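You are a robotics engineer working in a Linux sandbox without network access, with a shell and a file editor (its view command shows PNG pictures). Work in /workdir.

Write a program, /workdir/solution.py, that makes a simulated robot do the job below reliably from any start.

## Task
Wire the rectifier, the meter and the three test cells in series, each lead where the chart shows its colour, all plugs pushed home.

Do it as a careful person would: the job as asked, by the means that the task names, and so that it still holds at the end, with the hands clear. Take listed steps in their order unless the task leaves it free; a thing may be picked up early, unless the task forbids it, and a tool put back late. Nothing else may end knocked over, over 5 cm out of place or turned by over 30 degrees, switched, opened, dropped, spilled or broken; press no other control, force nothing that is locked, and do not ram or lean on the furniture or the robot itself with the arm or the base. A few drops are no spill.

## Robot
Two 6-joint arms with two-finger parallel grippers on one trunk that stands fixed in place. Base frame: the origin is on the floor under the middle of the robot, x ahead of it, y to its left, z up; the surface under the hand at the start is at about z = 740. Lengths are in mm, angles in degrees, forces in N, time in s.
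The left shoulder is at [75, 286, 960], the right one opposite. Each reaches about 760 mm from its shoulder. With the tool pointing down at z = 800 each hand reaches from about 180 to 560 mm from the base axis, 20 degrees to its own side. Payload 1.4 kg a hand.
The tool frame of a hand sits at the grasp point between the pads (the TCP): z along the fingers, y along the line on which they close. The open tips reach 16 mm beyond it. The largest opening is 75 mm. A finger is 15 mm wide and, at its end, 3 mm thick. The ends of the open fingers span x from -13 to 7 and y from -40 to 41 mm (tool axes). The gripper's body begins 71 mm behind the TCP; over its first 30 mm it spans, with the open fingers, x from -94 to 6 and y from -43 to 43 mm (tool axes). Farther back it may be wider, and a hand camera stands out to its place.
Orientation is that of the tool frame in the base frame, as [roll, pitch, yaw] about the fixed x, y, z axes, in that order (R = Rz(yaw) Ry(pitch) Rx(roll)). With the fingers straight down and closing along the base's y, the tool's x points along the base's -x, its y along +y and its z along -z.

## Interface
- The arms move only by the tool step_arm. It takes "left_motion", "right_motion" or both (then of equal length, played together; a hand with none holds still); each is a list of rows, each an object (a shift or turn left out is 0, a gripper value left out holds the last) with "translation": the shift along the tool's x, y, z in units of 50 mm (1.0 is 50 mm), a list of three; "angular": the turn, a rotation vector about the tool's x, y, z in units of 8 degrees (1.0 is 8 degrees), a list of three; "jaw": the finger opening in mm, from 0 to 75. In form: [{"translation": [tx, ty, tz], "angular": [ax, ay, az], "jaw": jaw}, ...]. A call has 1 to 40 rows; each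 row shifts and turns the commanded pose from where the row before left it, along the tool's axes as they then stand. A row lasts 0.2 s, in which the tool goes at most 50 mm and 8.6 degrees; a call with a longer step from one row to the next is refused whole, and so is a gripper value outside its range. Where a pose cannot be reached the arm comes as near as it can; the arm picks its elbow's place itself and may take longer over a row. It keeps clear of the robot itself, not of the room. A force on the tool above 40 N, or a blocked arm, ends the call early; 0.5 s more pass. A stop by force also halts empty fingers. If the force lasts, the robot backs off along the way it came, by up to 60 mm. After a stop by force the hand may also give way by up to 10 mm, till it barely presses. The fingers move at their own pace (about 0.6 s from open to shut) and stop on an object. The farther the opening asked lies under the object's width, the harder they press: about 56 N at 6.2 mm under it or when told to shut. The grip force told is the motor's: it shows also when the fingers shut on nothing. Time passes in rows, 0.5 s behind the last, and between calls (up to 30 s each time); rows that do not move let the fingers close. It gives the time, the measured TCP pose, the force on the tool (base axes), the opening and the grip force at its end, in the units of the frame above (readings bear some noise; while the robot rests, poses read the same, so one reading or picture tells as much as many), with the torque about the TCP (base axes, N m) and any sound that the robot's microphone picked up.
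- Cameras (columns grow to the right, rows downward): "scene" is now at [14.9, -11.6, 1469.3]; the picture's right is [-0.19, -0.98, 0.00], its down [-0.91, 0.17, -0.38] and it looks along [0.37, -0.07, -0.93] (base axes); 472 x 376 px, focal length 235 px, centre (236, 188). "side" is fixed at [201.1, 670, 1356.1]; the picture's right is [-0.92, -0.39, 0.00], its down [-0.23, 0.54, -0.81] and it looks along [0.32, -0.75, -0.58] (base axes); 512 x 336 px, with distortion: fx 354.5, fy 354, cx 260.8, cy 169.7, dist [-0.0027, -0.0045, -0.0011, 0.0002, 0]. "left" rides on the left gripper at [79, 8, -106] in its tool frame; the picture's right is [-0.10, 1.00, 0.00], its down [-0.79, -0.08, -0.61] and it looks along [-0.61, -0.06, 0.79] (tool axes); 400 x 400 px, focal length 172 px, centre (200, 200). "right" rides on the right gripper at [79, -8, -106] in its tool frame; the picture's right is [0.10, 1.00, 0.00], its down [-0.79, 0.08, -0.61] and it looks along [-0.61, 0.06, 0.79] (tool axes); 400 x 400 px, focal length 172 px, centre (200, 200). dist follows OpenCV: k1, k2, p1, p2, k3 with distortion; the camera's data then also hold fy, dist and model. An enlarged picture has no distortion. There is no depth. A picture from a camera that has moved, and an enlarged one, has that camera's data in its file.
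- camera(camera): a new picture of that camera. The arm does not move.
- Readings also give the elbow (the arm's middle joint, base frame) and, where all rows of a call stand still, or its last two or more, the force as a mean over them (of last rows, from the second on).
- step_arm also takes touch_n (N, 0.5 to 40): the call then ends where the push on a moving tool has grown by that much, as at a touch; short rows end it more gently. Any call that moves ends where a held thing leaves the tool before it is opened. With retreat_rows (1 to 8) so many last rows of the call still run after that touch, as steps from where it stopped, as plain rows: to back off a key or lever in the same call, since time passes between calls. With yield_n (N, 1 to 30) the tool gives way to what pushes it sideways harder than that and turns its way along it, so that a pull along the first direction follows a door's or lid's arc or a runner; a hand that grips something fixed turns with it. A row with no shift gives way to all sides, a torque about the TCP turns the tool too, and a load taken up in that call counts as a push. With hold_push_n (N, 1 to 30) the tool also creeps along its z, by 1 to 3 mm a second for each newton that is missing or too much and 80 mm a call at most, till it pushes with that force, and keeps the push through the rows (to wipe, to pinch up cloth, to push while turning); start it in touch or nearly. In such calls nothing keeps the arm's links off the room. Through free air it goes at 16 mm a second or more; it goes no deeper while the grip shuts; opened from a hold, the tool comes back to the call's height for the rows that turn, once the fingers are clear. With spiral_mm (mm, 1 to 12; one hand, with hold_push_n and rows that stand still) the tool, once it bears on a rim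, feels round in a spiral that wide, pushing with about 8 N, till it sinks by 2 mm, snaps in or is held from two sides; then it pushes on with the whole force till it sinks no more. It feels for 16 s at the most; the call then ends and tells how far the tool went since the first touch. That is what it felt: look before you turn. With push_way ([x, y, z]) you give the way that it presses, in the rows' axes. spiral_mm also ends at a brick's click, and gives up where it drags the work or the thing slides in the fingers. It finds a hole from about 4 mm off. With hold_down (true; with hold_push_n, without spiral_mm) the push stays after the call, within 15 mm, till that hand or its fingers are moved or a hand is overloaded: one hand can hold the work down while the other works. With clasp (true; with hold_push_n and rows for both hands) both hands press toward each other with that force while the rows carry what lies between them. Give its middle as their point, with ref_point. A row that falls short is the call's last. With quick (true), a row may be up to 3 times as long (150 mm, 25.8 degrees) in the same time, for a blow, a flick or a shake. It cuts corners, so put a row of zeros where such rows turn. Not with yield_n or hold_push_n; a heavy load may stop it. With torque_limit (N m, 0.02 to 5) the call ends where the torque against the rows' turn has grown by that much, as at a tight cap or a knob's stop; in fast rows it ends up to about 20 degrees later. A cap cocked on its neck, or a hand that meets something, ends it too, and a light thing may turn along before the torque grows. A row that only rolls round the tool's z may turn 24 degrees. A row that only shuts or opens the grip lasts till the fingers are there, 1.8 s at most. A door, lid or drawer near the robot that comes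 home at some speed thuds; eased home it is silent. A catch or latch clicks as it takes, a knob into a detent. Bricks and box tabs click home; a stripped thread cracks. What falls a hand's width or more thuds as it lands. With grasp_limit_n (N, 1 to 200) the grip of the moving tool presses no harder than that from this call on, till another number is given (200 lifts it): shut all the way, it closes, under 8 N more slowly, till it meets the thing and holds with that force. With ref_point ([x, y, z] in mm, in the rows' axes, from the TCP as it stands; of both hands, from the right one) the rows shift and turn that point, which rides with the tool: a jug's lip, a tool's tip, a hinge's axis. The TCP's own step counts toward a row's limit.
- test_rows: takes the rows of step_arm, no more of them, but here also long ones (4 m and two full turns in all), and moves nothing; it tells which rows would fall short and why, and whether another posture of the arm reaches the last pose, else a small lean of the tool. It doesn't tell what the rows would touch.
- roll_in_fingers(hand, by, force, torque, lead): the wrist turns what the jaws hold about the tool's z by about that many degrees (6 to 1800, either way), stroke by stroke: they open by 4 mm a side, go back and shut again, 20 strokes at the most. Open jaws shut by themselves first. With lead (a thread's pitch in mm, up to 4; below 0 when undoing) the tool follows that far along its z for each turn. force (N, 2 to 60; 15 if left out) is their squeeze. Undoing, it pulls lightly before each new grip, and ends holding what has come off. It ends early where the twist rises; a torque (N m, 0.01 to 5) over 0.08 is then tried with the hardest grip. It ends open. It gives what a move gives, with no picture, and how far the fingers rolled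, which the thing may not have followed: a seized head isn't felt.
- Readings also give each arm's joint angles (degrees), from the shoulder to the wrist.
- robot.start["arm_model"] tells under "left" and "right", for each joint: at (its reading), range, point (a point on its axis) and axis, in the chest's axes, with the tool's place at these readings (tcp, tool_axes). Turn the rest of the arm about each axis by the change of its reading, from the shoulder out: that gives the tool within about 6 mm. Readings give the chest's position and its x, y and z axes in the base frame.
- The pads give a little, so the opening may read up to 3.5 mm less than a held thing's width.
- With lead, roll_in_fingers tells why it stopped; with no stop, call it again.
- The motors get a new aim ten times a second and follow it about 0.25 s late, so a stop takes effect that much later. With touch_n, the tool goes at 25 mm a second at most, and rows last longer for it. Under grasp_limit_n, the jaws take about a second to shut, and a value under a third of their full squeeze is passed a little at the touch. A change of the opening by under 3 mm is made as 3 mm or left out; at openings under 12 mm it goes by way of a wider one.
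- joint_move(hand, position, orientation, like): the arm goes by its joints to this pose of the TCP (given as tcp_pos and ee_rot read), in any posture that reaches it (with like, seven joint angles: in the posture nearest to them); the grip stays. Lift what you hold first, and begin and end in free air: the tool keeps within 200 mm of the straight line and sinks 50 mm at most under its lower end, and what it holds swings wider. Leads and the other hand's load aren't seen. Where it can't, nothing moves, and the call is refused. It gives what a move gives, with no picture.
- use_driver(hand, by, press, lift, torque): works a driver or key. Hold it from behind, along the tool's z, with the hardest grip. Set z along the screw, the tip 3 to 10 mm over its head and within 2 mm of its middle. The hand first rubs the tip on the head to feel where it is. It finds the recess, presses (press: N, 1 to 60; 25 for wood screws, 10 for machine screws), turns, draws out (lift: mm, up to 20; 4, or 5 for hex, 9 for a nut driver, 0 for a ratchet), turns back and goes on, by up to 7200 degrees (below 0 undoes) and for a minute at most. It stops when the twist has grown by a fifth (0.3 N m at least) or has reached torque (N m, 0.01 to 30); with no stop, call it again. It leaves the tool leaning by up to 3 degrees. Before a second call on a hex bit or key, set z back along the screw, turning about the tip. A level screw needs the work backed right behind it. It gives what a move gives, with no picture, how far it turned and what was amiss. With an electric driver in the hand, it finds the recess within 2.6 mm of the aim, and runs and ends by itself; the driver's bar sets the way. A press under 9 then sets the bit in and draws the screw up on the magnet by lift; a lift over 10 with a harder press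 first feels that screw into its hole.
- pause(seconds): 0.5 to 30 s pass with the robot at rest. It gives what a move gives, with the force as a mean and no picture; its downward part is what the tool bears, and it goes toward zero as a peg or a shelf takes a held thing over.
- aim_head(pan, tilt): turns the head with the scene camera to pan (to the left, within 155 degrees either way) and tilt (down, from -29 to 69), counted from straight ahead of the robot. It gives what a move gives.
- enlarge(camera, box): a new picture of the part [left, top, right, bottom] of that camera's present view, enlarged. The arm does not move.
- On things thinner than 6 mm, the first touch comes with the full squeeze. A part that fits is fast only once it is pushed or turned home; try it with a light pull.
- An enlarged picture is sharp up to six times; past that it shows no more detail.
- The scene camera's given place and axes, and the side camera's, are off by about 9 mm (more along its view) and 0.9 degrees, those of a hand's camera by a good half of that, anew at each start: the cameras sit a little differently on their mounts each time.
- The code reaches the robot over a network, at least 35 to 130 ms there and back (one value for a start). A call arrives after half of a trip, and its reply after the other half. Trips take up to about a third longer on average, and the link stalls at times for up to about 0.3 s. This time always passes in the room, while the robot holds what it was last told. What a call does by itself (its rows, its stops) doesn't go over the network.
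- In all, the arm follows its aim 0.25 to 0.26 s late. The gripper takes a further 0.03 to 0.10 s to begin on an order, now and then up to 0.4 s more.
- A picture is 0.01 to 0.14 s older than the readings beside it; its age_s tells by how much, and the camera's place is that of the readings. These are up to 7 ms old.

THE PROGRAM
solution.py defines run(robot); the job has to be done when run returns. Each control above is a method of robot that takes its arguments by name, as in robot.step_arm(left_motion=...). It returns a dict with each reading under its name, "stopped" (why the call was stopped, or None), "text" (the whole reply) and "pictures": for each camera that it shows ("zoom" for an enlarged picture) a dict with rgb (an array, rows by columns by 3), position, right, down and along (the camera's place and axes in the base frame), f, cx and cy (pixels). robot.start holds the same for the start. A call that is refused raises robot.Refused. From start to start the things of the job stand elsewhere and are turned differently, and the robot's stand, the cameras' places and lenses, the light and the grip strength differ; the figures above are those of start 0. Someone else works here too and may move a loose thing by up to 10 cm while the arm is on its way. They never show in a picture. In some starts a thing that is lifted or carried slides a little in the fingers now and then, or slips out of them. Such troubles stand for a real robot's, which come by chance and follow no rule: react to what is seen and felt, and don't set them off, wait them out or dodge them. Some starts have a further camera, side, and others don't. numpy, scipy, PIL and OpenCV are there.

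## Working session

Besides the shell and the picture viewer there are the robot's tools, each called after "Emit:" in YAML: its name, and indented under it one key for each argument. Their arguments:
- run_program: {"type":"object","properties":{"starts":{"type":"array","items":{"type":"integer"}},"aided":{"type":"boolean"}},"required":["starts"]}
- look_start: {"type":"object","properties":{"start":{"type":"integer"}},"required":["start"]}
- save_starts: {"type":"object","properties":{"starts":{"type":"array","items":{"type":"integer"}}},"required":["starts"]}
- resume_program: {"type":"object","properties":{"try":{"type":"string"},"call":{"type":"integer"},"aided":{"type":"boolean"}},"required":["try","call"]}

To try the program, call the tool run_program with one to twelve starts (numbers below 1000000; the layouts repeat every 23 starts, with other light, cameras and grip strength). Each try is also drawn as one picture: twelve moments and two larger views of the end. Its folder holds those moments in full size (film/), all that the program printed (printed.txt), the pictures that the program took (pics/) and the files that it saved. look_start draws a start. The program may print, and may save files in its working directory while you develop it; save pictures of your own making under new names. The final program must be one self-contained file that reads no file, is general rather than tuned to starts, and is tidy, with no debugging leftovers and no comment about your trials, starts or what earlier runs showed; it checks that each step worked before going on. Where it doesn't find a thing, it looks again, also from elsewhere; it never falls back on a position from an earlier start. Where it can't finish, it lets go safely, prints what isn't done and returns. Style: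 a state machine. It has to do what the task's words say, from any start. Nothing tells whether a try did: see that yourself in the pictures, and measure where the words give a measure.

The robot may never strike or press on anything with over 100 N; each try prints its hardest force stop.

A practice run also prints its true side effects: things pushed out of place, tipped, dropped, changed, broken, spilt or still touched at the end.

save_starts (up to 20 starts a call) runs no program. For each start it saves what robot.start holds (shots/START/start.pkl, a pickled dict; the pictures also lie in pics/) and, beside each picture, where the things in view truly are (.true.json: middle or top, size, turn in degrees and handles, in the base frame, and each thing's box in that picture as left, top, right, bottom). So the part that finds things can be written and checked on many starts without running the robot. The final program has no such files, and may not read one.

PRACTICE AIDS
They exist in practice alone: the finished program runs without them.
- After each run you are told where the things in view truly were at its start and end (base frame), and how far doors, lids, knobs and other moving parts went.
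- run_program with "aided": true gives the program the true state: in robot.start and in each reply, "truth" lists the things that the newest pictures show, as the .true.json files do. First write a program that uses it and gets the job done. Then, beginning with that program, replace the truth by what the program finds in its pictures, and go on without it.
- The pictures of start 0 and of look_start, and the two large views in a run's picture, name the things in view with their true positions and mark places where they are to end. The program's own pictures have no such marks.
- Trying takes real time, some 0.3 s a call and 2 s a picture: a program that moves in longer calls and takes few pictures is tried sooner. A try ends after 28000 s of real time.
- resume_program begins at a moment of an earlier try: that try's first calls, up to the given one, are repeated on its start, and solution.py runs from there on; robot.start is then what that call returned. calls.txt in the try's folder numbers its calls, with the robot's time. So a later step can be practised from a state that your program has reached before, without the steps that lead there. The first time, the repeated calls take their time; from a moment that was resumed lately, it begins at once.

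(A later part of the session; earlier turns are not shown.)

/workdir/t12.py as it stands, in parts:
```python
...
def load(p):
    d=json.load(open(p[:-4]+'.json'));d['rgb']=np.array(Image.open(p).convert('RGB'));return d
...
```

```bash
cd /workdir && cat src/c_motion.py
```

```text
# ---------------------------------------------------------------------------------- the arms

JOINTS = [0, 1, 3, 4, 5, 6]
STIFFNESS = np.array([80, 70, 80, 10.5, 10, 10]) * 1000.0  # N mm per radian
PLAY = np.radians([0.18, 0.35, 0.24, 0.34, 0.29, 0.2])  # how far friction lets each joint trail
MOST_SAG = np.radians([2, 3, 3, 4, 4, 4])
OFFSET_SPREAD = np.radians([1.2, 1.2, 1.5, 4, 3, 3])  # how far the joints may be from their readings
GRIPPER_BODY = np.array([[-50, 30, -30], [-96, 43, -46], [-96, 43, -101], [6, 43, -101], [6, 43, -65]])
TRAVEL_Z = TABLE_Z + 135


class Chain:
    """One arm's kinematics. Joint angles are in radians."""

    def __init__(self, model, chest):
        self.rest = np.radians(model["at"])[JOINTS]
        self.limits = np.radians(model["range"])[JOINTS]
        self.points = chest.world(model["point"])[JOINTS]
        self.axes = unit(np.array(model["axis"], float)[JOINTS]) @ chest.axes.T
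        self.tool = chest @ Pose(np.array(model["tcp"], float), orthonormal(model["tool_axes"]))

    def forward(self, angles):
        """The tool's pose, and how it shifts and turns with each joint."""
        link, points, axes = Pose(np.zeros(3), np.eye(3)), [], []
        for point, axis, angle in zip(self.points, self.axes, angles - self.rest):
            points.append(link.world(point))
            axes.append(link.axes @ axis)
            turn = cv2.Rodrigues(axis * angle)[0]
            link = link @ Pose(point - turn @ point, turn)
        tool = link @ self.tool
        return tool, np.vstack([np.cross(axes, tool.place - points).T, np.transpose(axes)])

    def pose(self, angles):
        return self.forward(angles)[0]

    def inverse(self, target, angles):
        """The joint angles near the given ones that reach a pose, or None."""
        for _ in range(40):
            tool, jacobian = self.forward(angles)
            error = np.r_[target.place - tool.place, tool.axes @ tool.turn_to(target)]
            step = np.linalg.lstsq(jacobian, error, rcond=None)[0]
            angles = angles + step * min(1.0, 0.35 / (np.abs(step).max() + 1e-12))
            if np.abs(step).max() < 1e-5:
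                return angles
        return None


class Hand:
    """One arm with its gripper and camera. Poses are true ones: the readings' offsets are taken off."""

    def __init__(self, robot, name):
        self.robot, self.name = robot, name
        self.side = 1 if name == "left" else -1
        start = robot.start
        chest = Pose(np.array(start["chest position"], float), orthonormal(start["chest axes"]))
        self.chain = Chain(start["arm_model"][name], chest)
        self.offsets, self.sag = np.zeros(len(JOINTS)), np.zeros(len(JOINTS))
        self.camera_shift = np.zeros(3)
        self.note(start)
        self.aim = self.chain.pose(self.readings)
        self.mount = self.aim.inverse() @ View(start["pictures"][name]).camera
        self.floor = TABLE_Z
        self.grip = None

    def note(self, reply):
        """Takes over the readings of a reply."""
        axes = Rotation.from_euler("xyz", reply[f"{self.name}_ee_rot"], degrees=True).as_matrix()
        tool = Pose(np.array(reply[f"{self.name}_tcp_pos"], float), axes)
        self.readings = self.chain.inverse(tool, np.radians(reply[f"{self.name}_joint angles"])[JOINTS])
        self.opening = reply[f"{self.name}_gripper_width"]

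    @property
    def angles(self):
        return self.readings + self.offsets

    @property
    def pose(self):
        return self.chain.pose(self.angles)

    @property
    def tip(self):
        return self.pose.world(self.grip.tip)

    def rows_to(self, aim, pace):
        """Equal rows from the present aim to a new one."""
        turn = self.aim.turn_to(aim)
        shift = aim.place - self.aim.place
        count = int(max(np.linalg.norm(shift) / pace, np.degrees(np.linalg.norm(turn)) / 7)) + 1
        return [{"translation": (shift @ self.aim.axes @ cv2.Rodrigues(turn * k / count)[0] / count / 50).tolist(),
                 "angular": (np.degrees(turn) / count / 8).tolist()} for k in range(count)]

    def reaches(self, *targets):
        """Whether the arm can take these poses, one after the other."""
        rows, aim = [], self.aim
        for target in targets:
            angles = self.chain.inverse(target, self.chain.rest)
            if angles is None:
                return False
            angles = angles - self.offsets
            if np.min([angles - self.chain.limits[:, 0], self.chain.limits[:, 1] - angles]) < np.radians(3):
                return False
            ahead = self.chain.pose(angles)
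            rows.append({"translation": (aim.local(ahead.place) / 50).tolist(),
                         "angular": (np.degrees(aim.turn_to(ahead)) / 8).tolist()})
            aim = ahead
        text = self.robot.test_rows(**{f"{self.name}_motion": rows})["text"]
        log("  test", self.name, targets[-1].place, text[:200]) if "every row is in reach" not in text else 0  # dev
        return "every row is in reach" in text

    def send(self, rows):
        """Plays rows and gives the last reply. If they are cut short, the aim is where the tool stands."""
        for first in range(0, len(rows), 40):
            reply = self.robot.step_arm(**{f"{self.name}_motion": rows[first:first + 40]})
            self.note(reply)
            dev_reply(self, reply)  # dev
            if reply["stopped"]:
                self.aim = self.chain.pose(self.readings)
                break
            if "short" in reply["text"]:
                self.aim = self.chain.pose(self.readings + self.sag)
                raise Trouble(f"the {self.name} arm falls short of its way")
        return reply

    def move(self, *targets, jaw=None, pace=35.0, push=None, touching=False):
        """Goes through these poses, allowing for the joints' sag and friction.

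        push is a force for the held plug's tip to exert. Unless touching, the sag is learnt anew.
        """
        rows, goal = [], self.angles
        for target in targets:
            before, goal = goal, self.chain.inverse(target, goal)
            if goal is None:
                raise Trouble(f"the {self.name} arm cannot reach {np.round(target.place)}")
            order = goal - self.offsets + self.sag + PLAY * np.clip((goal - before) / np.radians(0.1), -1, 1)
            if push is not None:
                load = np.r_[push, np.cross(target.axes @ self.grip.tip, push)]
                order = order + load @ self.chain.forward(goal)[1] / STIFFNESS
            aim = self.chain.pose(order)
            rows += self.rows_to(aim, pace)
            self.aim = aim
        if jaw is not None:
            rows[0]["jaw"] = jaw
        reply = self.send(rows + [{"translation": [0, 0, 0]}])
        log("  move", self.name, target.place, "err", self.pose.place - target.place, np.degrees(self.pose.turn_to(target)), "sag", np.degrees(self.sag), "w", self.opening) if MOVES else 0  # dev
        if reply["stopped"] and push is None:
            raise Trouble(f"the {self.name} arm stopped: {reply['stopped']}")
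        if not touching and push is None:
            self.learn_sag(order, self.angles - before)
        return reply

    def learn_sag(self, order, moved):
        lag = order - self.readings
        sag = np.where(np.abs(moved) > np.radians(0.12), lag - PLAY * np.sign(moved),
                       np.clip(self.sag, lag - PLAY, lag + PLAY))
        self.sag = np.clip(sag, -MOST_SAG, MOST_SAG)

    def settle(self, target, within, point=(0, 0, 0)):
        """Moves until this point of the tool is within so much of its target. Gives what is left."""
        for _ in range(5):
            error = np.linalg.norm(self.pose.world(point) - target.world(point))
            if error < within:
                break
            self.move(target, pace=15.0)
        return np.linalg.norm(self.pose.world(point) - target.world(point))

    def travel(self, target, height=TRAVEL_Z, jaw=None):
        """Goes up to a safe height, across, and down to a pose."""
        self.move(self.pose.raised_to(height), target.raised_to(height), target, jaw=jaw)
        if self.settle(target, 5.0) > 15:
            raise Trouble(f"the {self.name} arm did not get to {np.round(target.place)}")

    def set_jaw(self, opening):
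        self.send([{"jaw": opening}, {"jaw": opening}])

    def look(self, points=None, box=None):
        """An enlarged view of these points or of this box, with the fingers marked as hidden."""
        if box is None:
            box = zoom_box(self.pose @ self.mount.shifted(self.camera_shift), HAND_LENS, points)
        reply = self.robot.enlarge(camera=self.name, box=box)
        view = View(reply["pictures"]["zoom"])
        self.readings = self.chain.inverse(view.camera @ self.mount.inverse(), self.readings)
        view.tool = self.pose
        view.camera = view.tool @ self.mount.shifted(self.camera_shift)
        for outline in finger_outlines(max(self.opening, 2 * LYING_HEIGHT if self.grip else 0)):
            view.hide(view.pixel(view.tool.world(outline)), 0.5 * view.focal / 135)
        dev_look(self, reply, view)  # dev
        return view


def hand_hull(opening):
    """The planes that bound the fingers and the gripper's body, in tool axes."""
    return ConvexHull(np.vstack([*finger_outlines(opening), GRIPPER_BODY, GRIPPER_BODY * [1, -1, 1]])).equations


@dataclass
class Sighting:
    """Sockets that a hand camera saw: the joint readings then, and the rays in tool axes."""
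    hand: Hand
    readings: np.ndarray
    sockets: np.ndarray
    rays: np.ndarray


def calibrate(hands, sightings, seen_row):
    """Fits the hands' joint offsets and the true row to the sightings. Gives the row and the misses."""
    count = len(JOINTS)

    def unpack(x):
        offsets = {hand: x[3 + count * k:3 + count * (k + 1)] * OFFSET_SPREAD for k, hand in enumerate(hands)}
        return Row(seen_row.start + [12 * x[0], 12 * x[1], 0], seen_row.yaw + x[2]), offsets

    def misses(x):
        row, offsets = unpack(x)
        holes = row.holes()
        for seen in sightings:
            tool = seen.hand.chain.pose(seen.readings + offsets[seen.hand])
            yield np.cross(seen.rays, tool.local(holes[seen.sockets]) - seen.hand.mount.place - seen.hand.camera_shift)

    fit = least_squares(lambda x: np.r_[np.vstack(list(misses(x))).ravel(), x], np.zeros(3 + count * len(hands)),
                        loss="soft_l1", f_scale=1.5)
    row, offsets = unpack(fit.x)
    for hand in hands:
        hand.offsets = offsets[hand]
    log("calibrate", row.start, row.yaw, *[np.degrees(hand.offsets) for hand in hands], np.array([np.median(np.linalg.norm(m, axis=1)) for m in misses(fit.x)]))  # dev
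    return row, [np.linalg.norm(miss, axis=1) for miss in misses(fit.x)]
```

```bash
cd /workdir && cat src/d_plan.py
```

```text
# ---------------------------------------------------------------------------------- planning

BENCH_ALONG, BENCH_DEPTH = (-235.0, 935.0), (-288.0, -6.0)
PANEL_TOP, JAR_TOP, JAR_DEPTH = TABLE_Z + 100, TABLE_Z + 150, 30.0
WORK_TILT = 38.0
PINCH = 38.0  # how far behind its tip a plug is gripped
FINGER_DROP = 16.3  # how far the fingers' ends lie below the TCP
HOVER = 70.0
WALL_ALONG = 835.0  # as far right as hand and wrist may go: a wall stands by the bench
WRIST = np.array([0.0, 0.0, -200.0])
LAY_DEPTH = -65.0  # where a plug's tip is laid down
HANG_Z, TOUCH_Z = TABLE_Z + 330, TABLE_Z + 260  # TCP heights: a short lead hangs free, touches the table


def holding(plug, tilt, skew=0.0):
    """The tool's pose round a level plug."""
    axes = tool_axes(plug.yaw + skew, tilt)
    rise = FINGER_DROP - LYING_HEIGHT
    return Pose(plug.point(PINCH) - axes[:, 2] * rise / np.cos(np.radians(tilt)), axes)


def plug_at(row, along, depth, z=TABLE_Z + LYING_HEIGHT):
    """A plug that points at the panels, with its tip at this place."""
    return Plug("", row.point(along, depth - (BODY_FRONT + BODY_REAR) / 2, z), row.yaw)


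class Bench:
    """What the head camera sees in front of the panels: loose plugs, cords, and plugs in sockets."""

    def __init__(self, views, row, wiring, home):
        self.row = row
        self.seated = {socket: self.seat_depth(views, wiring, socket) for socket in home}
        middle = row.point(np.mean(BENCH_ALONG), np.mean(BENCH_DEPTH), TABLE_Z + LYING_HEIGHT)
        self.sheet = sheet = Sheet(views, middle, row.rightward, -row.inward,
                                   (np.ptp(BENCH_ALONG) + 40, np.ptp(BENCH_DEPTH) + 60), 1.0)
        height, width = sheet.clear.shape
        self.along, self.depth = row.measure(sheet.place(np.stack(np.meshgrid(np.arange(width), np.arange(height)), -1)))
        table = ((self.along > BENCH_ALONG[0]) & (self.along < BENCH_ALONG[1])
                 & (self.depth > BENCH_DEPTH[0]) & (self.depth < BENCH_DEPTH[1])).astype(np.uint8)
        for socket in home:
            ends = sheet.cell([row.point(SOCKET_SPACING[socket], depth) for depth in (0, HOME_DEPTH - SLEEVE_END)])
            cv2.line(table, *(tuple(np.int32(end)) for end in ends), 0, 18)
        self.cords, self.loose = {}, {}
        for colour, sockets in wiring.items():
            finder = PlugFinder(sheet, colour, 1.0)
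            self.cords[colour] = (finder.stain > 0.3) & (table > 0)
            wanted = len(set(sockets) - home)
            self.loose[colour] = finder.search(table)[:wanted] if wanted else []
        snap("bench", sheet, polys=[p for plugs in self.loose.values() for plug in plugs for p in plug_polys(sheet, plug)])  # dev
        log("bench", "seated", self.seated, *[(p.colour, np.round(row.measure(p.middle)).astype(int).tolist(), round(p.yaw), round(p.score, 2)) for ps in self.loose.values() for p in ps])  # dev
        rims = [(-2.0, z) for z in np.arange(TABLE_Z, PANEL_TOP + 1, 10)] + [(14.0, PANEL_TOP), (JAR_DEPTH, JAR_TOP),
                                                                             (JAR_DEPTH, (PANEL_TOP + JAR_TOP) / 2)]
        self.obstacles = np.array(
            [[*row.point(along, depth, z), 0.0] for along in np.arange(-50, 735, 12.0) for depth, z in rims]
            + [[*row.point(SOCKET_SPACING[socket], depth), BODY_RADIUS] for socket in home
               for depth in np.arange(HOME_DEPTH - SLEEVE_END, 0, 6)])

    def seat_depth(self, views, wiring, socket):
        """How deep a plug of the right colour is seen in a socket, or None."""
        colour = next(colour for colour, sockets in wiring.items() if socket in sockets)
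        guess = plug_at(self.row, SOCKET_SPACING[socket], HOME_DEPTH - 4, SOCKET_Z)
        sheet = Sheet(views, guess.middle, self.row.rightward, -self.row.inward, (70, 130), 0.5)
        plug = PlugFinder(sheet, colour, 1.0).fit(guess, 10, 0)
        along, depth = self.row.measure(plug.point(0))
        snap("seat", sheet, text="%.2f %.1f %.1f" % (plug.score, along - SOCKET_SPACING[socket], depth), polys=plug_polys(sheet, plug)) if SEATS else 0  # dev
        return round(float(depth), 1) if plug.score > 0.2 and abs(along - SOCKET_SPACING[socket]) < 6 else None

    def covered(self, colours, left, right):
        """The area that these leads cover in front of a stretch of the row."""
        strip = (self.along > left) & (self.along < right) & (self.depth > -200)
        return sum(int((self.cords[colour] & strip).sum()) for colour in colours)

    def clutter(self, plug, opening):
        """How much lies where the fingers' ends would come down and close, from 0 to 1."""
        points = plug.frame.world([[-behind, side * left, -3.0] for behind in np.arange(PINCH - 10, PINCH + 10, 2)
                                   for side in (1, -1) for left in np.arange(9.5, opening / 2 + 5)])
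        cells = np.clip(np.round(self.sheet.cell(points)).astype(int), 0, np.array(self.along.shape[::-1]) - 1)
        return np.mean(sum(cords[cells[:, 1], cells[:, 0]] for cords in self.cords.values()) > 0)

    def clearance(self, pose, hull):
        """How far the hand keeps from the devices and the seated plugs, coming down to a pose."""
        return min(((pose.shifted(rise * UP).local(self.obstacles[:, :3]) @ hull[:, :3].T + hull[:, 3]).max(axis=1)
                    - self.obstacles[:, 3]).min() for rise in (0, 15, 30))


@dataclass
class Move:
    """A hand takes a plug to a socket or, if there is none, lays it down so far along the row."""
    hand: Hand
    plug: Plug
    along: float
    socket: int = None
    rest_to: int = 0  # 1 or -1: the lead is lifted whole, and laid out to the right or to the left
    cost: float = 0.0
    tilt: float = WORK_TILT
    skew: float = 0.0
    opening: float = 30.0


class Planner:
    """Chooses the next moves. Short leads go first, as the long one will lie across them."""

    GRASPS = [(tilt, skew) for tilt in (WORK_TILT, 42.0, 34.0, 20.0, 0.0) for skew in (0, 12, -12, 24, -24, 40, -40)]

    def __init__(self, hands, row, wiring):
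        self.hands, self.row, self.wiring = hands, row, wiring
        self.long = max(wiring, key=lambda colour: np.ptp(SOCKET_SPACING[list(wiring[colour])]))
        self.hulls = {opening: hand_hull(opening) for opening in (30.0, 21.0)}
        self.failures = []
        self.tested = {}

    def choose(self, bench, home):
        """The moves to make together: one, or one for each end of the long lead. Empty if there is none."""
        self.bench, self.home = bench, home
        missing = {colour: [k for k in sockets if k not in home] for colour, sockets in self.wiring.items()}
        short = [colour for colour in missing if missing[colour] and colour != self.long]
        begun = [colour for colour in short if len(missing[colour]) == 1]
        fresh = [colour for colour in short if colour not in begun]
        blockers = {colour: [other for other in fresh if other != colour
                             and bench.covered([other], *self.stretch(colour)) > 60] for colour in fresh}
        for goals in ([goal for colour in begun for goal in self.last_goals(colour, missing[colour][0])],
                      [goal for colour in fresh if not blockers[colour] for goal in self.first_goals(colour)],
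                      [goal for colour in set(sum(blockers.values(), [])) for goal in self.parking_goals(colour, fresh)],
                      [goal for colour in fresh for goal in self.first_goals(colour)]):
            move = self.cheapest(goals)
            if move:
                return [move]
        if len(missing[self.long]) == 1:
            moves = [self.cheapest(self.last_goals(self.long, missing[self.long][0]))]
        else:
            ends = sorted(bench.loose[self.long], key=lambda plug: -plug.middle[1])
            moves = [self.cheapest(self.goals_for(plug, socket, 0, [hand]))
                     for plug, socket, hand in zip(ends, missing[self.long], self.hands) if len(ends) == 2]
        return [move for move in moves if move]

    def stretch(self, colour):
        left, right = SOCKET_SPACING[list(self.wiring[colour])]
        return left - 22, right + 22

    def ends(self, colour):
        """A loose lead's plugs, each with the side (1 for right) on which its U curves away."""
        plugs = self.bench.loose[colour]
        if len(plugs) < 2:
            return []
        leftward = np.cross(UP, bearing(plugs[0].yaw) + bearing(plugs[1].yaw))
        return list(zip(sorted(plugs, key=lambda plug: -plug.point(SLEEVE_END) @ leftward), (1, -1)))

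    def goals_for(self, plug, socket, rest_to, hands):
        """Ways to get a plug to a socket: straight there, or laid down on the way."""
        along = SOCKET_SPACING[socket]
        for hand in hands:
            yield Move(hand, plug, along, socket, rest_to)
            yield Move(hand, plug, along, None, rest_to, cost=10)
            if rest_to:
                between = self.row.measure(np.zeros(3))[0] - rest_to * LEAD_WIDTH / 2
                yield Move(hand, plug, between, None, rest_to, cost=20)

    def first_goals(self, colour):
        return [goal for plug, rest_to in self.ends(colour)
                for goal in self.goals_for(plug, self.wiring[colour][rest_to < 0], rest_to, self.hands)]

    def last_goals(self, colour, socket):
        return [goal for plug in self.bench.loose[colour] for goal in self.goals_for(plug, socket, 0, self.hands)]

    def parking_goals(self, colour, fresh):
        """Places for a lead that is in the way: free, and clear of the other loose leads' sockets."""
        others = [other for other in self.wiring if other != colour]
        taken = [self.stretch(other) for other in others if other != self.long]
        aim = np.mean(self.stretch(colour))
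        for left in np.arange(BENCH_ALONG[0] + 45, BENCH_ALONG[1] - 45 - LEAD_WIDTH, 25):
            stretch = (left - 30, left + LEAD_WIDTH + 30)
            if all(stretch[1] < low or stretch[0] > high for low, high in taken):
                cost = self.bench.covered(others, *stretch) / 100 + abs(left - aim) / 100
                for (plug, rest_to), hand in itertools.product(self.ends(colour), self.hands):
                    yield Move(hand, plug, left + LEAD_WIDTH * (rest_to < 0), None, rest_to, cost)

    def cheapest(self, goals):
        """Of all the grasps for these goals, the best one that the arm can carry out."""
        moves, costs = [], {}
        for goal, (tilt, skew) in itertools.product(goals, self.GRASPS):
            if goal.socket is not None and tilt < WORK_TILT - 5:
                continue
            key = (id(goal.plug), goal.hand, tilt, skew)
            if key not in costs:
                costs[key] = min(self.grasp_cost(goal.hand, goal.plug, tilt, skew, opening) for opening in self.hulls)
            cost, opening = costs[key]
            if cost < np.inf:
                stretching = sum(max(0.0, 40 - goal.hand.side * place[1]) / 30
                                 for place in (goal.plug.middle, self.row.point(goal.along)))
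                moves.append(replace(goal, cost=goal.cost + cost + stretching, tilt=tilt, skew=skew, opening=opening))
        for move in sorted(moves, key=lambda move: move.cost):
            grasp = holding(move.plug, move.tilt, move.skew)
            around = [grasp.shifted(sway * unit(grasp.place - move.hand.chain.points[0]) - 6 * UP) for sway in (-9, 9)]
            if (self.reachable(move.hand, *self.route(move))
                    and self.reachable(move.hand, grasp.raised_to(TRAVEL_Z + 10), grasp.shifted(35 * UP), *around)):
                log("plan", move.hand.name, move.plug.colour, np.round(self.row.measure(move.plug.middle)), round(move.plug.yaw), "->", move.along, move.socket, "rest", move.rest_to, "cost", move.cost, "tilt", move.tilt, "skew", move.skew, "jaw", move.opening)  # dev
                return move
        return None

    def grasp_cost(self, hand, plug, tilt, skew, opening):
        clearance = self.bench.clearance(holding(plug, tilt, skew), self.hulls[opening])
        if clearance < 0 or hand.side * plug.middle[1] < -130:
            return np.inf, opening
        failed = sum(4 + 4 * (move.hand is hand) + 4 * (move.tilt == tilt and move.skew == skew)
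                     for move in self.failures if np.linalg.norm(move.plug.middle - plug.middle) < 15)
        return (abs(tilt - WORK_TILT) / 5 + (skew / 16) ** 2 + (30 - opening) / 9 + max(0.0, 8 - clearance)
                + 25 * self.bench.clutter(plug, opening) + failed), opening

    def route(self, move):
        """The poses that a move has to reach once it holds its plug."""
        goal = (plug_at(self.row, move.along, LAY_DEPTH) if move.socket is None
                else plug_at(self.row, move.along, HOME_DEPTH + 12, SOCKET_Z))
        end = holding(goal, move.tilt)
        return [*laying_out(self.row, move, end.axes), end]

    def reachable(self, hand, *poses):
        key = (hand, *(np.round(np.r_[pose.place, 100 * pose.axes.ravel()]).tobytes() for pose in poses))
        if key not in self.tested:
            farthest = self.row.measure([pose.world([np.zeros(3), WRIST]) for pose in poses])[0].max()
            self.tested[key] = farthest < WALL_ALONG and hand.reaches(*poses)
        return self.tested[key]


def laying_out(row, move, axes):
    """The poses that lower a hanging lead so that it takes its U shape again before the sockets."""
    if not move.rest_to:
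        return []
    inner = move.along + move.rest_to * 47
    return [Pose(row.point(inner, -25, HANG_Z), axes), Pose(row.point(inner, -25, TOUCH_Z), axes),
            Pose(row.point(move.along, -115, TABLE_Z + 62), axes)]
```

```bash
cd /workdir && cat src/e_job.py && cat dev.py devrun.py x_fric.py
```

```text
# ---------------------------------------------------------------------------------- the job

HEAD_AIMS = ((-8, 56), (-8, 50), (0, 60), (-16, 56))
MOST_MOVES, MOST_SETBACKS = 45, 8
PARK_ALONG = 790.0
CARRY_Z = TABLE_Z + 95
PUSH_FORCES = (2, 4, 6, 8, 10, 12, 14, 16, 18, 20)
SEARCH = ((0, 0), (0, 0), (0, 1.8), (0, -1.8), (1.8, 0), (-1.8, 0), (0, 3.2), (0, -3.2))  # (right, up)


class State(Enum):
    PREPARE = auto()
    FIND_ROW = auto()
    CALIBRATE = auto()
    READ_CHART = auto()
    SURVEY = auto()
    PLAN = auto()
    PICK = auto()
    CARRY = auto()
    INSERT = auto()
    LAY_DOWN = auto()
    RECOVER = auto()
    FINISH = auto()
    DONE = auto()


class Job:
    """The state machine. Each state's method does one step, checks it and names the next state."""

    def __init__(self, robot):
        self.robot = robot
        self.hands = [Hand(robot, name) for name in ("left", "right")]
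        self.head_aims = itertools.cycle(HEAD_AIMS)
        self.head = self.head_error = None
        self.row = self.wiring = self.planner = self.bench = None
        self.home = set()
        self.moves = []
        self.moves_made = self.setbacks = 0

    def run(self):
        state = State.PREPARE
        while state is not State.DONE:
            try:
                log("==", state.name, dev_time())  # dev
                state = getattr(self, state.name.lower())()
            except (Trouble, self.robot.Refused) as trouble:
                log("TROUBLE", state.name, trouble)  # dev
                self.setbacks += 1
                state = State.DONE if state is State.FINISH else State.FINISH if self.setbacks > MOST_SETBACKS else State.RECOVER

    # ------------------------------------------------------------------------------ states

    def prepare(self):
        """Parks the hands and finds where their cameras sit, by the look of the fingers."""
        for hand in self.hands:
            hand.travel(Pose(np.array([300.0, 300 * hand.side, TABLE_Z + 190]), tool_axes(0, 0)))
            shots = []
            for opening in (60, 20):
                hand.set_jaw(opening)
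                shots.append((hand.look(box=[140, 130, 260, 250]), hand.opening))
            shift = find_camera_shift(shots)
            if shift is None:
                raise Trouble(f"the {hand.name} camera does not show its fingers")
            hand.camera_shift = hand.camera_shift + shift
            self.park(hand)
        return State.FIND_ROW

    def find_row(self):
        """Finds the sockets with the head camera."""
        self.turn_head()
        seen = self.row_from_head(Row(np.array([520.0, 260.0, SOCKET_Z]), 0.0))
        self.row = Row(seen.start + (SOCKET_Z - seen.point(ROW_MIDDLE)[2]) * UP, seen.yaw)
        self.row.start[2] = SOCKET_Z
        return State.CALIBRATE

    def calibrate(self):
        """Looks at the sockets from many poses, which tells the arms' offsets and the row's true place."""
        seen_row, sightings = self.row, []
        middle = self.row.measure(np.zeros(3))[0]
        spans = ((20.0, min(middle + 20, 300.0)), (SOCKET_SPACING[-1] - 20, middle + 40))
        for hand, span in zip(self.hands, spans):
            for stations in (((-150, 830, 38, 0),), ((-115, 900, 20, 15), (-75, 797, 38, 0))):
                for along, (depth, z, tilt, yaw) in itertools.product(np.linspace(*span, 3), stations):
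                    pose = Pose(self.row.point(along, depth, z), tool_axes(self.row.yaw - hand.side * yaw, tilt))
                    if hand.reaches(pose):
                        hand.travel(pose, height=z + 30 if sightings and sightings[-1].hand is hand else TRAVEL_Z, jaw=75)
                        sightings += self.sight(hand, along)
                span = span[::-1]
                if sightings:
                    self.row, misses = calibrate(self.hands, sightings, seen_row)
            self.park(hand)
            if sum(seen.hand is hand and np.median(miss) < 3 for seen, miss in zip(sightings, misses)) < 5:
                raise Trouble(f"the {hand.name} camera did not find the sockets")
        self.align_head()
        return State.READ_CHART

    def read_chart(self):
        corners = [self.row.point(along, 190, TABLE_Z + rise) for along in (0, 2 * ROW_MIDDLE) for rise in (120, 420)]
        self.wiring = read_wiring(self.look_from_head(corners), self.row)
        if self.wiring is None:
            raise Trouble("the chart cannot be read")
        self.planner = Planner(self.hands, self.row, self.wiring)
        return State.SURVEY

    def survey(self):
        """Looks over the bench with the hands out of the way, and checks the seated plugs."""
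        for hand in self.hands:
            self.park(hand)
        self.bench = Bench(self.bench_views(self.row), self.row, self.wiring, self.home)
        return State.PLAN

    def plan(self):
        if len(self.home) == len(SOCKET_NAMES) or self.moves_made >= MOST_MOVES:
            return State.FINISH
        self.moves = self.planner.choose(self.bench, self.home)
        if not self.moves:
            self.turn_head()
            self.align_head()
            raise Trouble("no loose plug is both in sight and in reach")
        self.moves_made += 1
        return State.PICK

    def pick(self):
        """Grips the plug of each move. None is lifted till all are held."""
        for move in self.moves:
            try:
                self.grasp(move)
            except Trouble:
                self.planner.failures.append(move)
                raise
        return State.CARRY

    def carry(self):
        move = self.moves[0]
        hand = move.hand
        axes = tool_axes(self.row.yaw, hand.grip.tilt)
        lifted = hand.pose.raised_to(CARRY_Z)
        if move.rest_to:
            hanging, *lowering = laying_out(self.row, move, axes)
            along, depth = self.row.measure(lifted.place)
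            hand.move(lifted, Pose(self.row.point(along, max(depth, -110), HANG_Z), axes), hanging)
            self.robot.pause(seconds=2)
            self.check_hold(hand)
            hand.move(*lowering, pace=15.0)
        else:
            depth = LAY_DEPTH if move.socket is None else -30
            ahead = self.tip_at(hand, self.row.point(move.along, depth))
            hand.move(lifted, ahead.raised_to(CARRY_Z), ahead, pace=25.0)
        self.check_hold(hand)
        return State.LAY_DOWN if move.socket is None else State.INSERT

    def insert(self):
        """Lines the pin up with its hole and pushes it home; after a miss, aims anew."""
        move = self.moves[0]
        hand, socket = move.hand, move.socket
        for right, up in SEARCH:
            hole = self.line_up(hand, socket, right * self.row.rightward + up * UP)
            if self.push_home(hand, socket, hole):
                self.home.add(socket)
                self.let_go(hand)
                return self.next_move()
        raise Trouble(f"the {hand.grip.colour} plug does not go into {SOCKET_NAMES[socket]}")

    def lay_down(self):
        move = self.moves[0]
        self.put_down(move.hand, move.along)
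        return self.next_move()

    def recover(self):
        """Puts down what is held, and starts again from the last thing known for sure."""
        self.moves = []
        self.free_hands()
        return State.PREPARE if self.planner is None else State.SURVEY

    def finish(self):
        missing = [name for socket, name in enumerate(SOCKET_NAMES) if socket not in self.home]
        print("Not plugged in: " + ", ".join(missing) if missing else "All leads are plugged in as the chart shows.")
        self.free_hands()
        return State.DONE

    def next_move(self):
        self.moves.pop(0)
        return State.CARRY if self.moves else State.SURVEY

    # ------------------------------------------------------------------------------ looking

    def turn_head(self):
        pan, tilt = next(self.head_aims)
        self.robot.aim_head(pan=pan, tilt=tilt)
        self.head = View(self.robot.camera(camera="scene")["pictures"]["scene"])
        self.head_error = Pose(np.zeros(3), np.eye(3))

    def look_from_head(self, points):
        box = zoom_box(self.head_error @ self.head.camera, self.head.lens, points)
        reply = self.robot.enlarge(camera="scene", box=box)
        view = View(reply["pictures"]["zoom"])
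        view.camera = self.head_error @ view.camera
        dev_look(None, reply, view)  # dev
        return view

    def bench_views(self, row, margin=25):
        borders = np.linspace(*BENCH_ALONG, 4)
        return [self.look_from_head([row.point(along, depth, z) for along in (left - margin, right + margin)
                                     for depth, z in ((BENCH_DEPTH[0] - margin, TABLE_Z), (margin, SOCKET_Z))])
                for left, right in zip(borders, borders[1:])]

    def row_from_head(self, guess):
        seen = find_row(self.bench_views(guess, 70), guess)
        if seen is None:
            raise Trouble("the head camera does not show the sockets")
        return seen

    def align_head(self):
        """Corrects the head camera's place so that it sees the row where the hands found it."""
        self.head_error = self.row.frame() @ self.row_from_head(self.row).frame().inverse() @ self.head_error

    def sight(self, hand, along):
        near = np.flatnonzero(np.abs(SOCKET_SPACING - along) < 215)
        view = hand.look([self.row.point(SOCKET_SPACING[k] + side, 0, SOCKET_Z + side) for k in near for side in (-45, 45)])
        found, rays = sight_sockets([view], self.row, near, (-15, 15), np.arange(-5e-4, 5.5e-4, 1e-4), (45, 45))
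        DUMP.append(("sight", hand.name, hand.readings, hand.mount.place + hand.camera_shift, found, rays @ view.tool.axes))  # dev
        return [Sighting(hand, hand.readings, found, rays @ view.tool.axes)] if len(found) >= 3 else []

    def refind(self, hand, plug, floor, reach, turn):
        """Finds a plug again with the hand camera, taking the table to be at this height."""
        plug = replace(plug, middle=np.r_[plug.middle[:2], floor + LYING_HEIGHT])
        half = np.array([22 + reach, 50 + reach])
        view = hand.look(plug.middle + (half * [[1, 1], [1, -1], [-1, 1], [-1, -1]]) @ plug.frame.axes.T[[1, 0]])
        sheet = Sheet([view], plug.middle, bearing(plug.yaw - 90), -bearing(plug.yaw), 2 * half, 0.5)
        found = PlugFinder(sheet, plug.colour, 0.7).fit(plug, reach, turn, pull=0.001)
        snap("plug", sheet, text="%.2f" % found.score, polys=plug_polys(sheet, found))  # dev
        log(" refind", "shift", (found.middle - plug.middle) @ plug.frame.axes, "yaw", wrapped(found.yaw - plug.yaw), "score", found.score, dev_truth(found.colour, found.frame))  # dev
        DUMP.append(("plug", hand.name, hand.readings, hand.mount.place + hand.camera_shift, found.colour, view.tool.local(found.middle), found.middle, TRUTH[0]))  # dev
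        if found.score < LEAST_SCORE:
            raise Trouble(f"the {plug.colour} plug is not where it was")
        return found

    def look_at_tip(self, hand, around):
        offsets = np.array([[-around, -around], [around, around], [-around, around], [around, -around]])
        return hand.look(hand.tip + offsets @ [self.row.rightward, UP])

    def check_hold(self, hand):
        if not 8.0 < hand.opening < 12.8:
            raise Trouble(f"the {hand.name} hand does not hold a plug by its body ({hand.opening} mm)")

    # ------------------------------------------------------------------------------ handling

    def park(self, hand):
        """Takes a hand out of the head camera's way; the right one keeps off the wall by the bench."""
        y = 460.0 * hand.side if hand.side > 0 or self.row is None else self.row.point(PARK_ALONG)[1]
        pose = Pose(np.array([260.0, y, TABLE_Z + 260]), tool_axes(0, 0))
        if np.linalg.norm(hand.pose.place - pose.place) > 30:
            hand.travel(pose)

    def tip_at(self, hand, point):
        """The tool's pose that has the held plug level, square to the panels, with its tip here."""
        axes = tool_axes(self.row.yaw, hand.grip.tilt)
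        return Pose(point - axes @ hand.grip.tip, axes)

    def touch_down(self, hand, pose):
        """Lowers the hand onto the table near this pose. Gives the table's height as felt."""
        for below in (5, 9, 13):
            target = pose.shifted(-below * UP)
            hand.move(target, pace=10.0, touching=True)
            log(" touch", below, "above target", hand.pose.place - target.place, "floor", hand.pose.place[2] - FINGER_DROP)  # dev
            if hand.pose.place[2] > target.place[2] + 2.2:
                DUMP.append(("floor", hand.name, hand.readings))  # dev
                return hand.pose.place[2] - FINGER_DROP
        raise Trouble(f"the {hand.name} hand does not feel the table")

    def grasp(self, move):
        """Closes in on a plug under the hand camera's guidance, and grips it with the fingers on the table."""
        hand, plug = move.hand, move.plug
        hand.travel(holding(plug, move.tilt, move.skew).shifted(HOVER * UP), jaw=50)
        plug = self.refind(hand, plug, hand.floor, 24, 18)
        above = holding(plug, move.tilt, move.skew).shifted(22 * UP)
        hand.move(above, jaw=move.opening, pace=20.0)
        hand.settle(above, 2.0)
        plug = self.refind(hand, plug, hand.floor, 7, 6)
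        for _ in range(3):
            pose = holding(plug, move.tilt, move.skew)
            hand.settle(pose.shifted(14 * UP), 1.5)
            floor = self.touch_down(hand, pose)
            if floor > hand.floor + 12:
                raise Trouble(f"the {hand.name} hand came down on something")
            plug = self.refind(hand, plug, floor, 10, 6)
            forward, left, _ = (holding(plug, move.tilt, move.skew).place - hand.pose.place) @ plug.frame.axes
            log(" off", forward, left)  # dev
            if abs(forward) < 4.5 and abs(left) < 4.5:
                break
            hand.move(hand.pose.shifted(14 * UP), pace=10.0, touching=True)
        else:
            raise Trouble(f"the {hand.name} hand cannot close in on the {plug.colour} plug")
        hand.floor = (hand.floor + floor) / 2
        hand.move(hand.pose.shifted(-1.0 * UP), pace=10.0, touching=True)
        hand.set_jaw(0)
        tool = hand.pose
        tip = Pose(plug.point(PINCH), tool_axes(plug.yaw + move.skew, 0)).world([-PINCH, 0, 0])
        hand.grip = Grip(plug.colour, tool.local(tip) * [1, 0, 1], tool.tilt)
        log(" grip", hand.grip, hand.opening)  # dev
        self.check_hold(hand)

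    def line_up(self, hand, socket, bias):
        """Measures the grip, and brings the tip just before the hole. Gives the point to push at."""
        inward, hole = self.row.inward, self.row.holes()[socket]
        hand.settle(self.tip_at(hand, hole - 18 * inward - 12 * UP), 2.0, hand.grip.tip)
        self.check_hold(hand)
        view = self.look_at_tip(hand, 34)
        grip, score = fit_grip(view, hand.grip, 6, 12)
        log(" fit_grip", grip.tip - hand.grip.tip, "tilt", hand.grip.tilt, grip.tilt, "roll", grip.roll, "score", score, dev_truth(grip.colour, view.tool @ grip.frame))  # dev
        if score < 0.25 or not 31 < grip.tilt < 52:
            raise Trouble(f"the {grip.colour} plug sits badly in the fingers")
        hand.grip = grip
        for reach in (8, 3, 2, 2):
            seen = find_hole(view, grip, hole, self.row.yaw, SOCKET_DISCS[socket], reach)
            log(" hole", None if seen is None else seen - hole, "tip", hand.tip - hole, dev_truth(grip.colour, view.tool @ grip.frame))  # dev
            if seen is None and reach == 8:
                raise Trouble(f"the socket {SOCKET_NAMES[socket]} is not to be seen")
            hole = hole if seen is None else seen
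            if np.linalg.norm(np.cross(hole + bias - hand.tip, inward)) < 1.0:
                break
            hand.settle(self.tip_at(hand, hole + bias - 8 * inward), 0.9, grip.tip)
            view = self.look_at_tip(hand, 20)
        return hole + bias

    def push_home(self, hand, socket, hole):
        """Pushes ever harder along the hole. True once the plug snaps in; else draws it back."""
        inward = self.row.inward

        def depth():
            return (hand.tip - hole) @ inward

        for aim in (-2, 1, 4, 7, 10):
            hand.move(self.tip_at(hand, hole + aim * inward), pace=5.0, touching=True)
            log(" approach", aim, hand.tip - hole)  # dev
            if depth() < aim - 2:
                break
        touched = depth()
        for force in PUSH_FORCES:
            reply = hand.move(self.tip_at(hand, hole + (depth() + 2) * inward), pace=5.0, push=force * inward)
            log(" push", force, hand.tip - hole, np.degrees(hand.pose.turn_to(self.tip_at(hand, hole))), hand.opening, reply["stopped"], "SNAP" if "snap" in reply["text"] else "")  # dev
            if force == 4:  # dev
                view = self.look_at_tip(hand, 20)  # dev
                seen = find_hole(view, hand.grip, hand.tip, self.row.yaw, SOCKET_DISCS[socket], 5)  # dev
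                log(" check", None if seen is None else seen - hand.tip, dev_truth(hand.grip.colour, view.tool @ hand.grip.frame))  # dev
            if "snap" in reply["text"]:
                return True
            if reply["stopped"] or (force >= 10 and depth() < min(touched, 3) + 5.5):
                break
        hand.move(self.tip_at(hand, hole + min(depth() - 8, touched - 5) * inward), pace=5.0, touching=True)
        return False

    def let_go(self, hand):
        """Takes the load off, opens the fingers and draws them out backward."""
        hand.move(hand.pose.shifted(-3 * self.row.inward), pace=8.0, touching=True)
        hand.set_jaw(26)
        hand.grip = None
        here = hand.pose
        hand.move(here.shifted(-45 * here.axes[:, 2]), pace=15.0)

    def put_down(self, hand, along):
        pose = self.tip_at(hand, self.row.point(along, LAY_DEPTH, hand.floor + LYING_HEIGHT))
        hand.settle(pose.shifted(15 * UP), 3.0)
        hand.move(pose.shifted(-3 * UP), pace=8.0, touching=True)
        hand.set_jaw(26)
        hand.grip = None
        hand.move(hand.pose.shifted(50 * UP), pace=15.0)

    def free_hands(self):
        """Lays down the plugs that are still held, lifts the hands off and parks them."""
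        for hand in self.hands:
            if hand.grip and hand.opening > 2 and hand.pose.place[2] > hand.floor + FINGER_DROP + 10:
                along = self.row.measure(hand.tip)[0]
                hand.move(self.tip_at(hand, self.row.point(along, LAY_DEPTH, hand.tip[2])), pace=15.0)
                self.put_down(hand, along)
            hand.grip = None
            hand.set_jaw(max(26, hand.opening))
            self.park(hand)


def run(robot):
    Job(robot).run()
# ---- dev helpers
import pickle, time, os
np.set_printoptions(precision=2, suppress=True, linewidth=220)
VERBOSE=False; LOG=[None]; SNAPS=[]
def fmt(a):
    if isinstance(a,(float,np.floating)): return '%.2f'%a
    return str(a)
def log(*a):
    if LOG[0] is not False: print(*[fmt(x) for x in a],file=LOG[0])
def snap(tag,sheet,circles=(),text='',polys=()):
    im=np.clip(sheet.rgb,0,255);im=(255*(im/max(60,np.percentile(im,99.5))).clip(0,1)**.8).astype(np.uint8).copy()
    im[sheet.clear==0]=im[sheet.clear==0]*0.6+np.array([40,0,40])
    k=240/max(im.shape[:2]) if max(im.shape[:2])<500 else 1
    im=cv2.resize(im,None,fx=k,fy=k)
    for c,r in circles: cv2.circle(im,tuple(np.int32(((np.asarray(c)+.5)*k-.5)*16)),int(r*k*16),(0,255,255),1,cv2.LINE_AA,4)
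    for p in polys: cv2.polylines(im,[cv2.convexHull(np.int32(((p+.5)*k-.5)*16))],True,(0,255,255),1,cv2.LINE_AA,4)
    cv2.putText(im,'%d %s %s'%(len(SNAPS),tag,text),(2,12),0,.4,(255,255,0),1)
    SNAPS.append((tag,im))
def plug_polys(sheet,plug):
    f=Pose(plug.point(0),np.c_[bearing(plug.yaw),bearing(plug.yaw+90),UP])
    return [sheet.cell(f.world(p)) for p in plug_rings(0)[:2]]

# ---- dev run hooks
MOVES=True; SEATS=True; TRUTH=[[]]; T0=[time.time(),0.0]; LOOKS=[]; DUMP=[]
def dev_time(): return 'real %.0f sim %.0f snap %d'%(time.time()-T0[0],T0[1],len(SNAPS))
def dev_reply(hand,reply):
    T0[1]=reply['time']
    heard=[l for l in reply['text'].split('\n') if 'heard' in l]
    if heard or reply['stopped']: log('  !!',hand.name,heard,reply['stopped'])
    if 'short' in reply['text'] or not LOOKS: log('TEXT',reply['text'][:700].replace('\n',' / '),list(reply['pictures']));LOOKS.append(0)
def dev_look(hand,reply,view):
    if reply.get('truth'): TRUTH[0]=reply['truth']
def dev_truth(colour,frame):
    ps=[t for t in TRUTH[0] if t['name']==colour+' plug']
    if not ps: return ''
    c=frame.world([-28,0,0]);t=min(ps,key=lambda t:np.linalg.norm(np.array(t['centre'])-c))
    yaw=np.degrees(np.arctan2(frame.axes[1,0],frame.axes[0,0]))
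    return '| true-est %s dyaw %.0f tilt %s estpitch %.0f'%(np.round(np.array(t['centre'])-c,1),wrapped(t['yaw']+90-yaw),t['tilt'],np.degrees(np.arcsin(frame.axes[2,0])))
_snap=snap
def snap(*a,**k):
    _snap(*a,**k);tag,im=SNAPS[-1]
    cv2.imwrite('s%03d_%s.jpg'%(len(SNAPS)-1,tag),im[...,::-1],[cv2.IMWRITE_JPEG_QUALITY,88]);SNAPS[-1]=(tag,None)
_run=run
def run(robot):
    LOG[0]=open('log.txt','w',buffering=1);T0[0]=time.time()
    try: _run(robot)
    except Exception:
        import traceback;log(traceback.format_exc());raise
    finally: pickle.dump((DUMP,robot.start['arm_model'],robot.start.get('truth')),open('dump.pkl','wb'))
    log('END',dev_time())

def run(robot):
    LOG[0]=False
    rng=np.random.default_rng(1);out=[]
    H=[Hand(robot,n) for n in('left','right')]
    for h in H:
        h.move(Pose(np.array([400.,200*h.side,900]),tool_axes(0,38)),jaw=20)
    base=[h.chain.inverse(h.aim,h.readings) for h in H]
    dq=np.zeros(6);seq=[]
    for k in range(3): seq.append((dq.copy(),1))
    for s in(1,-1,1):
        for k in range(12): dq=dq+s*np.radians(.15);seq.append((dq.copy(),1))
    for k in range(3): seq.append((dq.copy(),1))
    for n in(1,5):
      for k in range(24):
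        dq=rng.uniform(-1,1,6)*np.radians(1.);seq.append((dq.copy(),n))
    for dq,n in seq:
        kw={}
        for h,b in zip(H,base):
            aim=h.chain.pose(b+dq);r=h.rows_to(aim,50)[0];h.aim=aim
            kw[h.name+'_motion']=[{k:[x/n for x in v] for k,v in r.items()}]*n+[{'translation':[0,0,0]}]
        rep=robot.step_arm(**kw)
        for h in H: h.note(rep)
        out.append((n,np.degrees(dq),[np.degrees(h.readings-b) for h,b in zip(H,base)]))
    pickle.dump(out,open('fric.pkl','wb'));print(list(rep['pictures']))
```

```bash
cd /workdir && ls runs/ | tail -8 && cat > t10.py <<'E'
import pickle,glob,numpy as np
np.set_printoptions(precision=2,suppress=True,linewidth=200)
for f in sorted(glob.glob('runs/017*/fric.pkl')):
    D=pickle.load(open(f,'rb'))
    n=np.array([d[0] for d in D]);c=np.array([d[1] for d in D])
    for h in (0,1):
        q=np.array([d[2][h] for d in D]);lag=c-q
        print(f,h)
        for name,sl in(('small',slice(4,39)),('big1',slice(43,66)),('big5',slice(67,90))):
            idx=np.arange(len(D))[sl];out=[]
            for j in range(6):
                e=c[idx,j]-q[idx-1,j]   # error before move
                m=np.median(lag[:,j])
                # model lag = m + clip(e-m,-P,P)
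                best=min((np.std(lag[idx,j]-np.clip(e-m,-P,P)),P) for P in np.arange(0,.8,.02))
                out.append((m,best[1],best[0],np.std(lag[idx,j])))
            o=np.array(out);print('  ',name,'sag',o[:,0],'P',o[:,1],'res',o[:,2],'raw',o[:,3])
E
python3 t10.py
```

```text
015_start9
016_start0
016_start1
016_start3
016_start9
017_start0
017_start3
017_start9
runs/017_start0/fric.pkl 0
   small sag [-0.02  0.34 -0.2  -0.12 -0.02 -0.11] P [0.28 0.34 0.   0.2  0.32 0.26] res [0.11 0.13 0.14 0.18 0.11 0.13] raw [0.23 0.27 0.14 0.23 0.3  0.24]
   big1 sag [-0.02  0.34 -0.2  -0.12 -0.02 -0.11] P [0.12 0.3  0.2  0.24 0.26 0.1 ] res [0.15 0.11 0.2  0.22 0.17 0.13] raw [0.18 0.31 0.26 0.29 0.29 0.15]
   big5 sag [-0.02  0.34 -0.2  -0.12 -0.02 -0.11] P [0.12 0.32 0.14 0.16 0.22 0.14] res [0.11 0.17 0.22 0.18 0.18 0.14] raw [0.16 0.32 0.26 0.23 0.26 0.19]
runs/017_start0/fric.pkl 1
   small sag [-0.02  0.27 -0.11 -0.16  0.14  0.01] P [0.12 0.24 0.04 0.22 0.24 0.18] res [0.1  0.11 0.11 0.18 0.15 0.13] raw [0.14 0.24 0.12 0.24 0.26 0.2 ]
   big1 sag [-0.02  0.27 -0.11 -0.16  0.14  0.01] P [0.1  0.28 0.24 0.16 0.3  0.06] res [0.19 0.14 0.12 0.17 0.23 0.15] raw [0.21 0.3  0.24 0.22 0.33 0.16]
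   big5 sag [-0.02  0.27 -0.11 -0.16  0.14  0.01] P [0.06 0.26 0.2  0.16 0.2  0.14] res [0.15 0.18 0.19 0.15 0.2  0.14] raw [0.16 0.31 0.27 0.21 0.27 0.18]
runs/017_start3/fric.pkl 0
   small sag [-0.08  0.34 -0.1  -0.17  0.    0.03] P [0.16 0.32 0.08 0.2  0.28 0.24] res [0.09 0.11 0.12 0.18 0.12 0.11] raw [0.18 0.25 0.14 0.25 0.25 0.24]
   big1 sag [-0.08  0.34 -0.1  -0.17  0.    0.03] P [0.08 0.28 0.18 0.28 0.14 0.12] res [0.09 0.14 0.19 0.2  0.14 0.09] raw [0.12 0.3  0.26 0.31 0.2  0.14]
   big5 sag [-0.08  0.34 -0.1  -0.17  0.    0.03] P [0.1  0.28 0.18 0.14 0.16 0.14] res [0.1  0.21 0.22 0.21 0.18 0.14] raw [0.13 0.32 0.28 0.25 0.23 0.19]
runs/017_start3/fric.pkl 1
   small sag [-0.03  0.19 -0.01 -0.17  0.04 -0.05] P [0.1  0.32 0.   0.18 0.1  0.22] res [0.1  0.13 0.13 0.18 0.14 0.14] raw [0.14 0.28 0.13 0.24 0.17 0.23]
   big1 sag [-0.03  0.19 -0.01 -0.17  0.04 -0.05] P [0.12 0.3  0.14 0.08 0.2  0.12] res [0.13 0.13 0.19 0.18 0.15 0.15] raw [0.17 0.31 0.23 0.2  0.23 0.19]
   big5 sag [-0.03  0.19 -0.01 -0.17  0.04 -0.05] P [0.18 0.36 0.22 0.16 0.16 0.12] res [0.1  0.18 0.23 0.21 0.18 0.13] raw [0.19 0.39 0.3  0.26 0.24 0.17]
runs/017_start9/fric.pkl 0
   small sag [-0.03  0.23 -0.04 -0.24  0.01 -0.05] P [0.18 0.32 0.12 0.12 0.2  0.2 ] res [0.12 0.12 0.14 0.23 0.12 0.14] raw [0.18 0.3  0.17 0.24 0.22 0.21]
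   big1 sag [-0.03  0.23 -0.04 -0.24  0.01 -0.05] P [0.12 0.28 0.24 0.24 0.14 0.14] res [0.13 0.2  0.23 0.26 0.13 0.13] raw [0.16 0.33 0.31 0.33 0.19 0.18]
   big5 sag [-0.03  0.23 -0.04 -0.24  0.01 -0.05] P [0.14 0.32 0.28 0.02 0.18 0.14] res [0.12 0.18 0.21 0.19 0.18 0.16] raw [0.18 0.34 0.32 0.19 0.24 0.21]
runs/017_start9/fric.pkl 1
   small sag [-0.03  0.15 -0.05 -0.17  0.05 -0.  ] P [0.18 0.36 0.04 0.24 0.16 0.22] res [0.12 0.15 0.14 0.15 0.17 0.14] raw [0.17 0.29 0.14 0.23 0.22 0.2 ]
   big1 sag [-0.03  0.15 -0.05 -0.17  0.05 -0.  ] P [0.22 0.38 0.28 0.14 0.12 0.14] res [0.12 0.17 0.26 0.28 0.13 0.15] raw [0.23 0.36 0.34 0.3  0.17 0.19]
   big5 sag [-0.03  0.15 -0.05 -0.17  0.05 -0.  ] P [0.18 0.32 0.2  0.22 0.2  0.2 ] res [0.11 0.2  0.21 0.21 0.11 0.11] raw [0.21 0.34 0.28 0.27 0.22 0.21]
```

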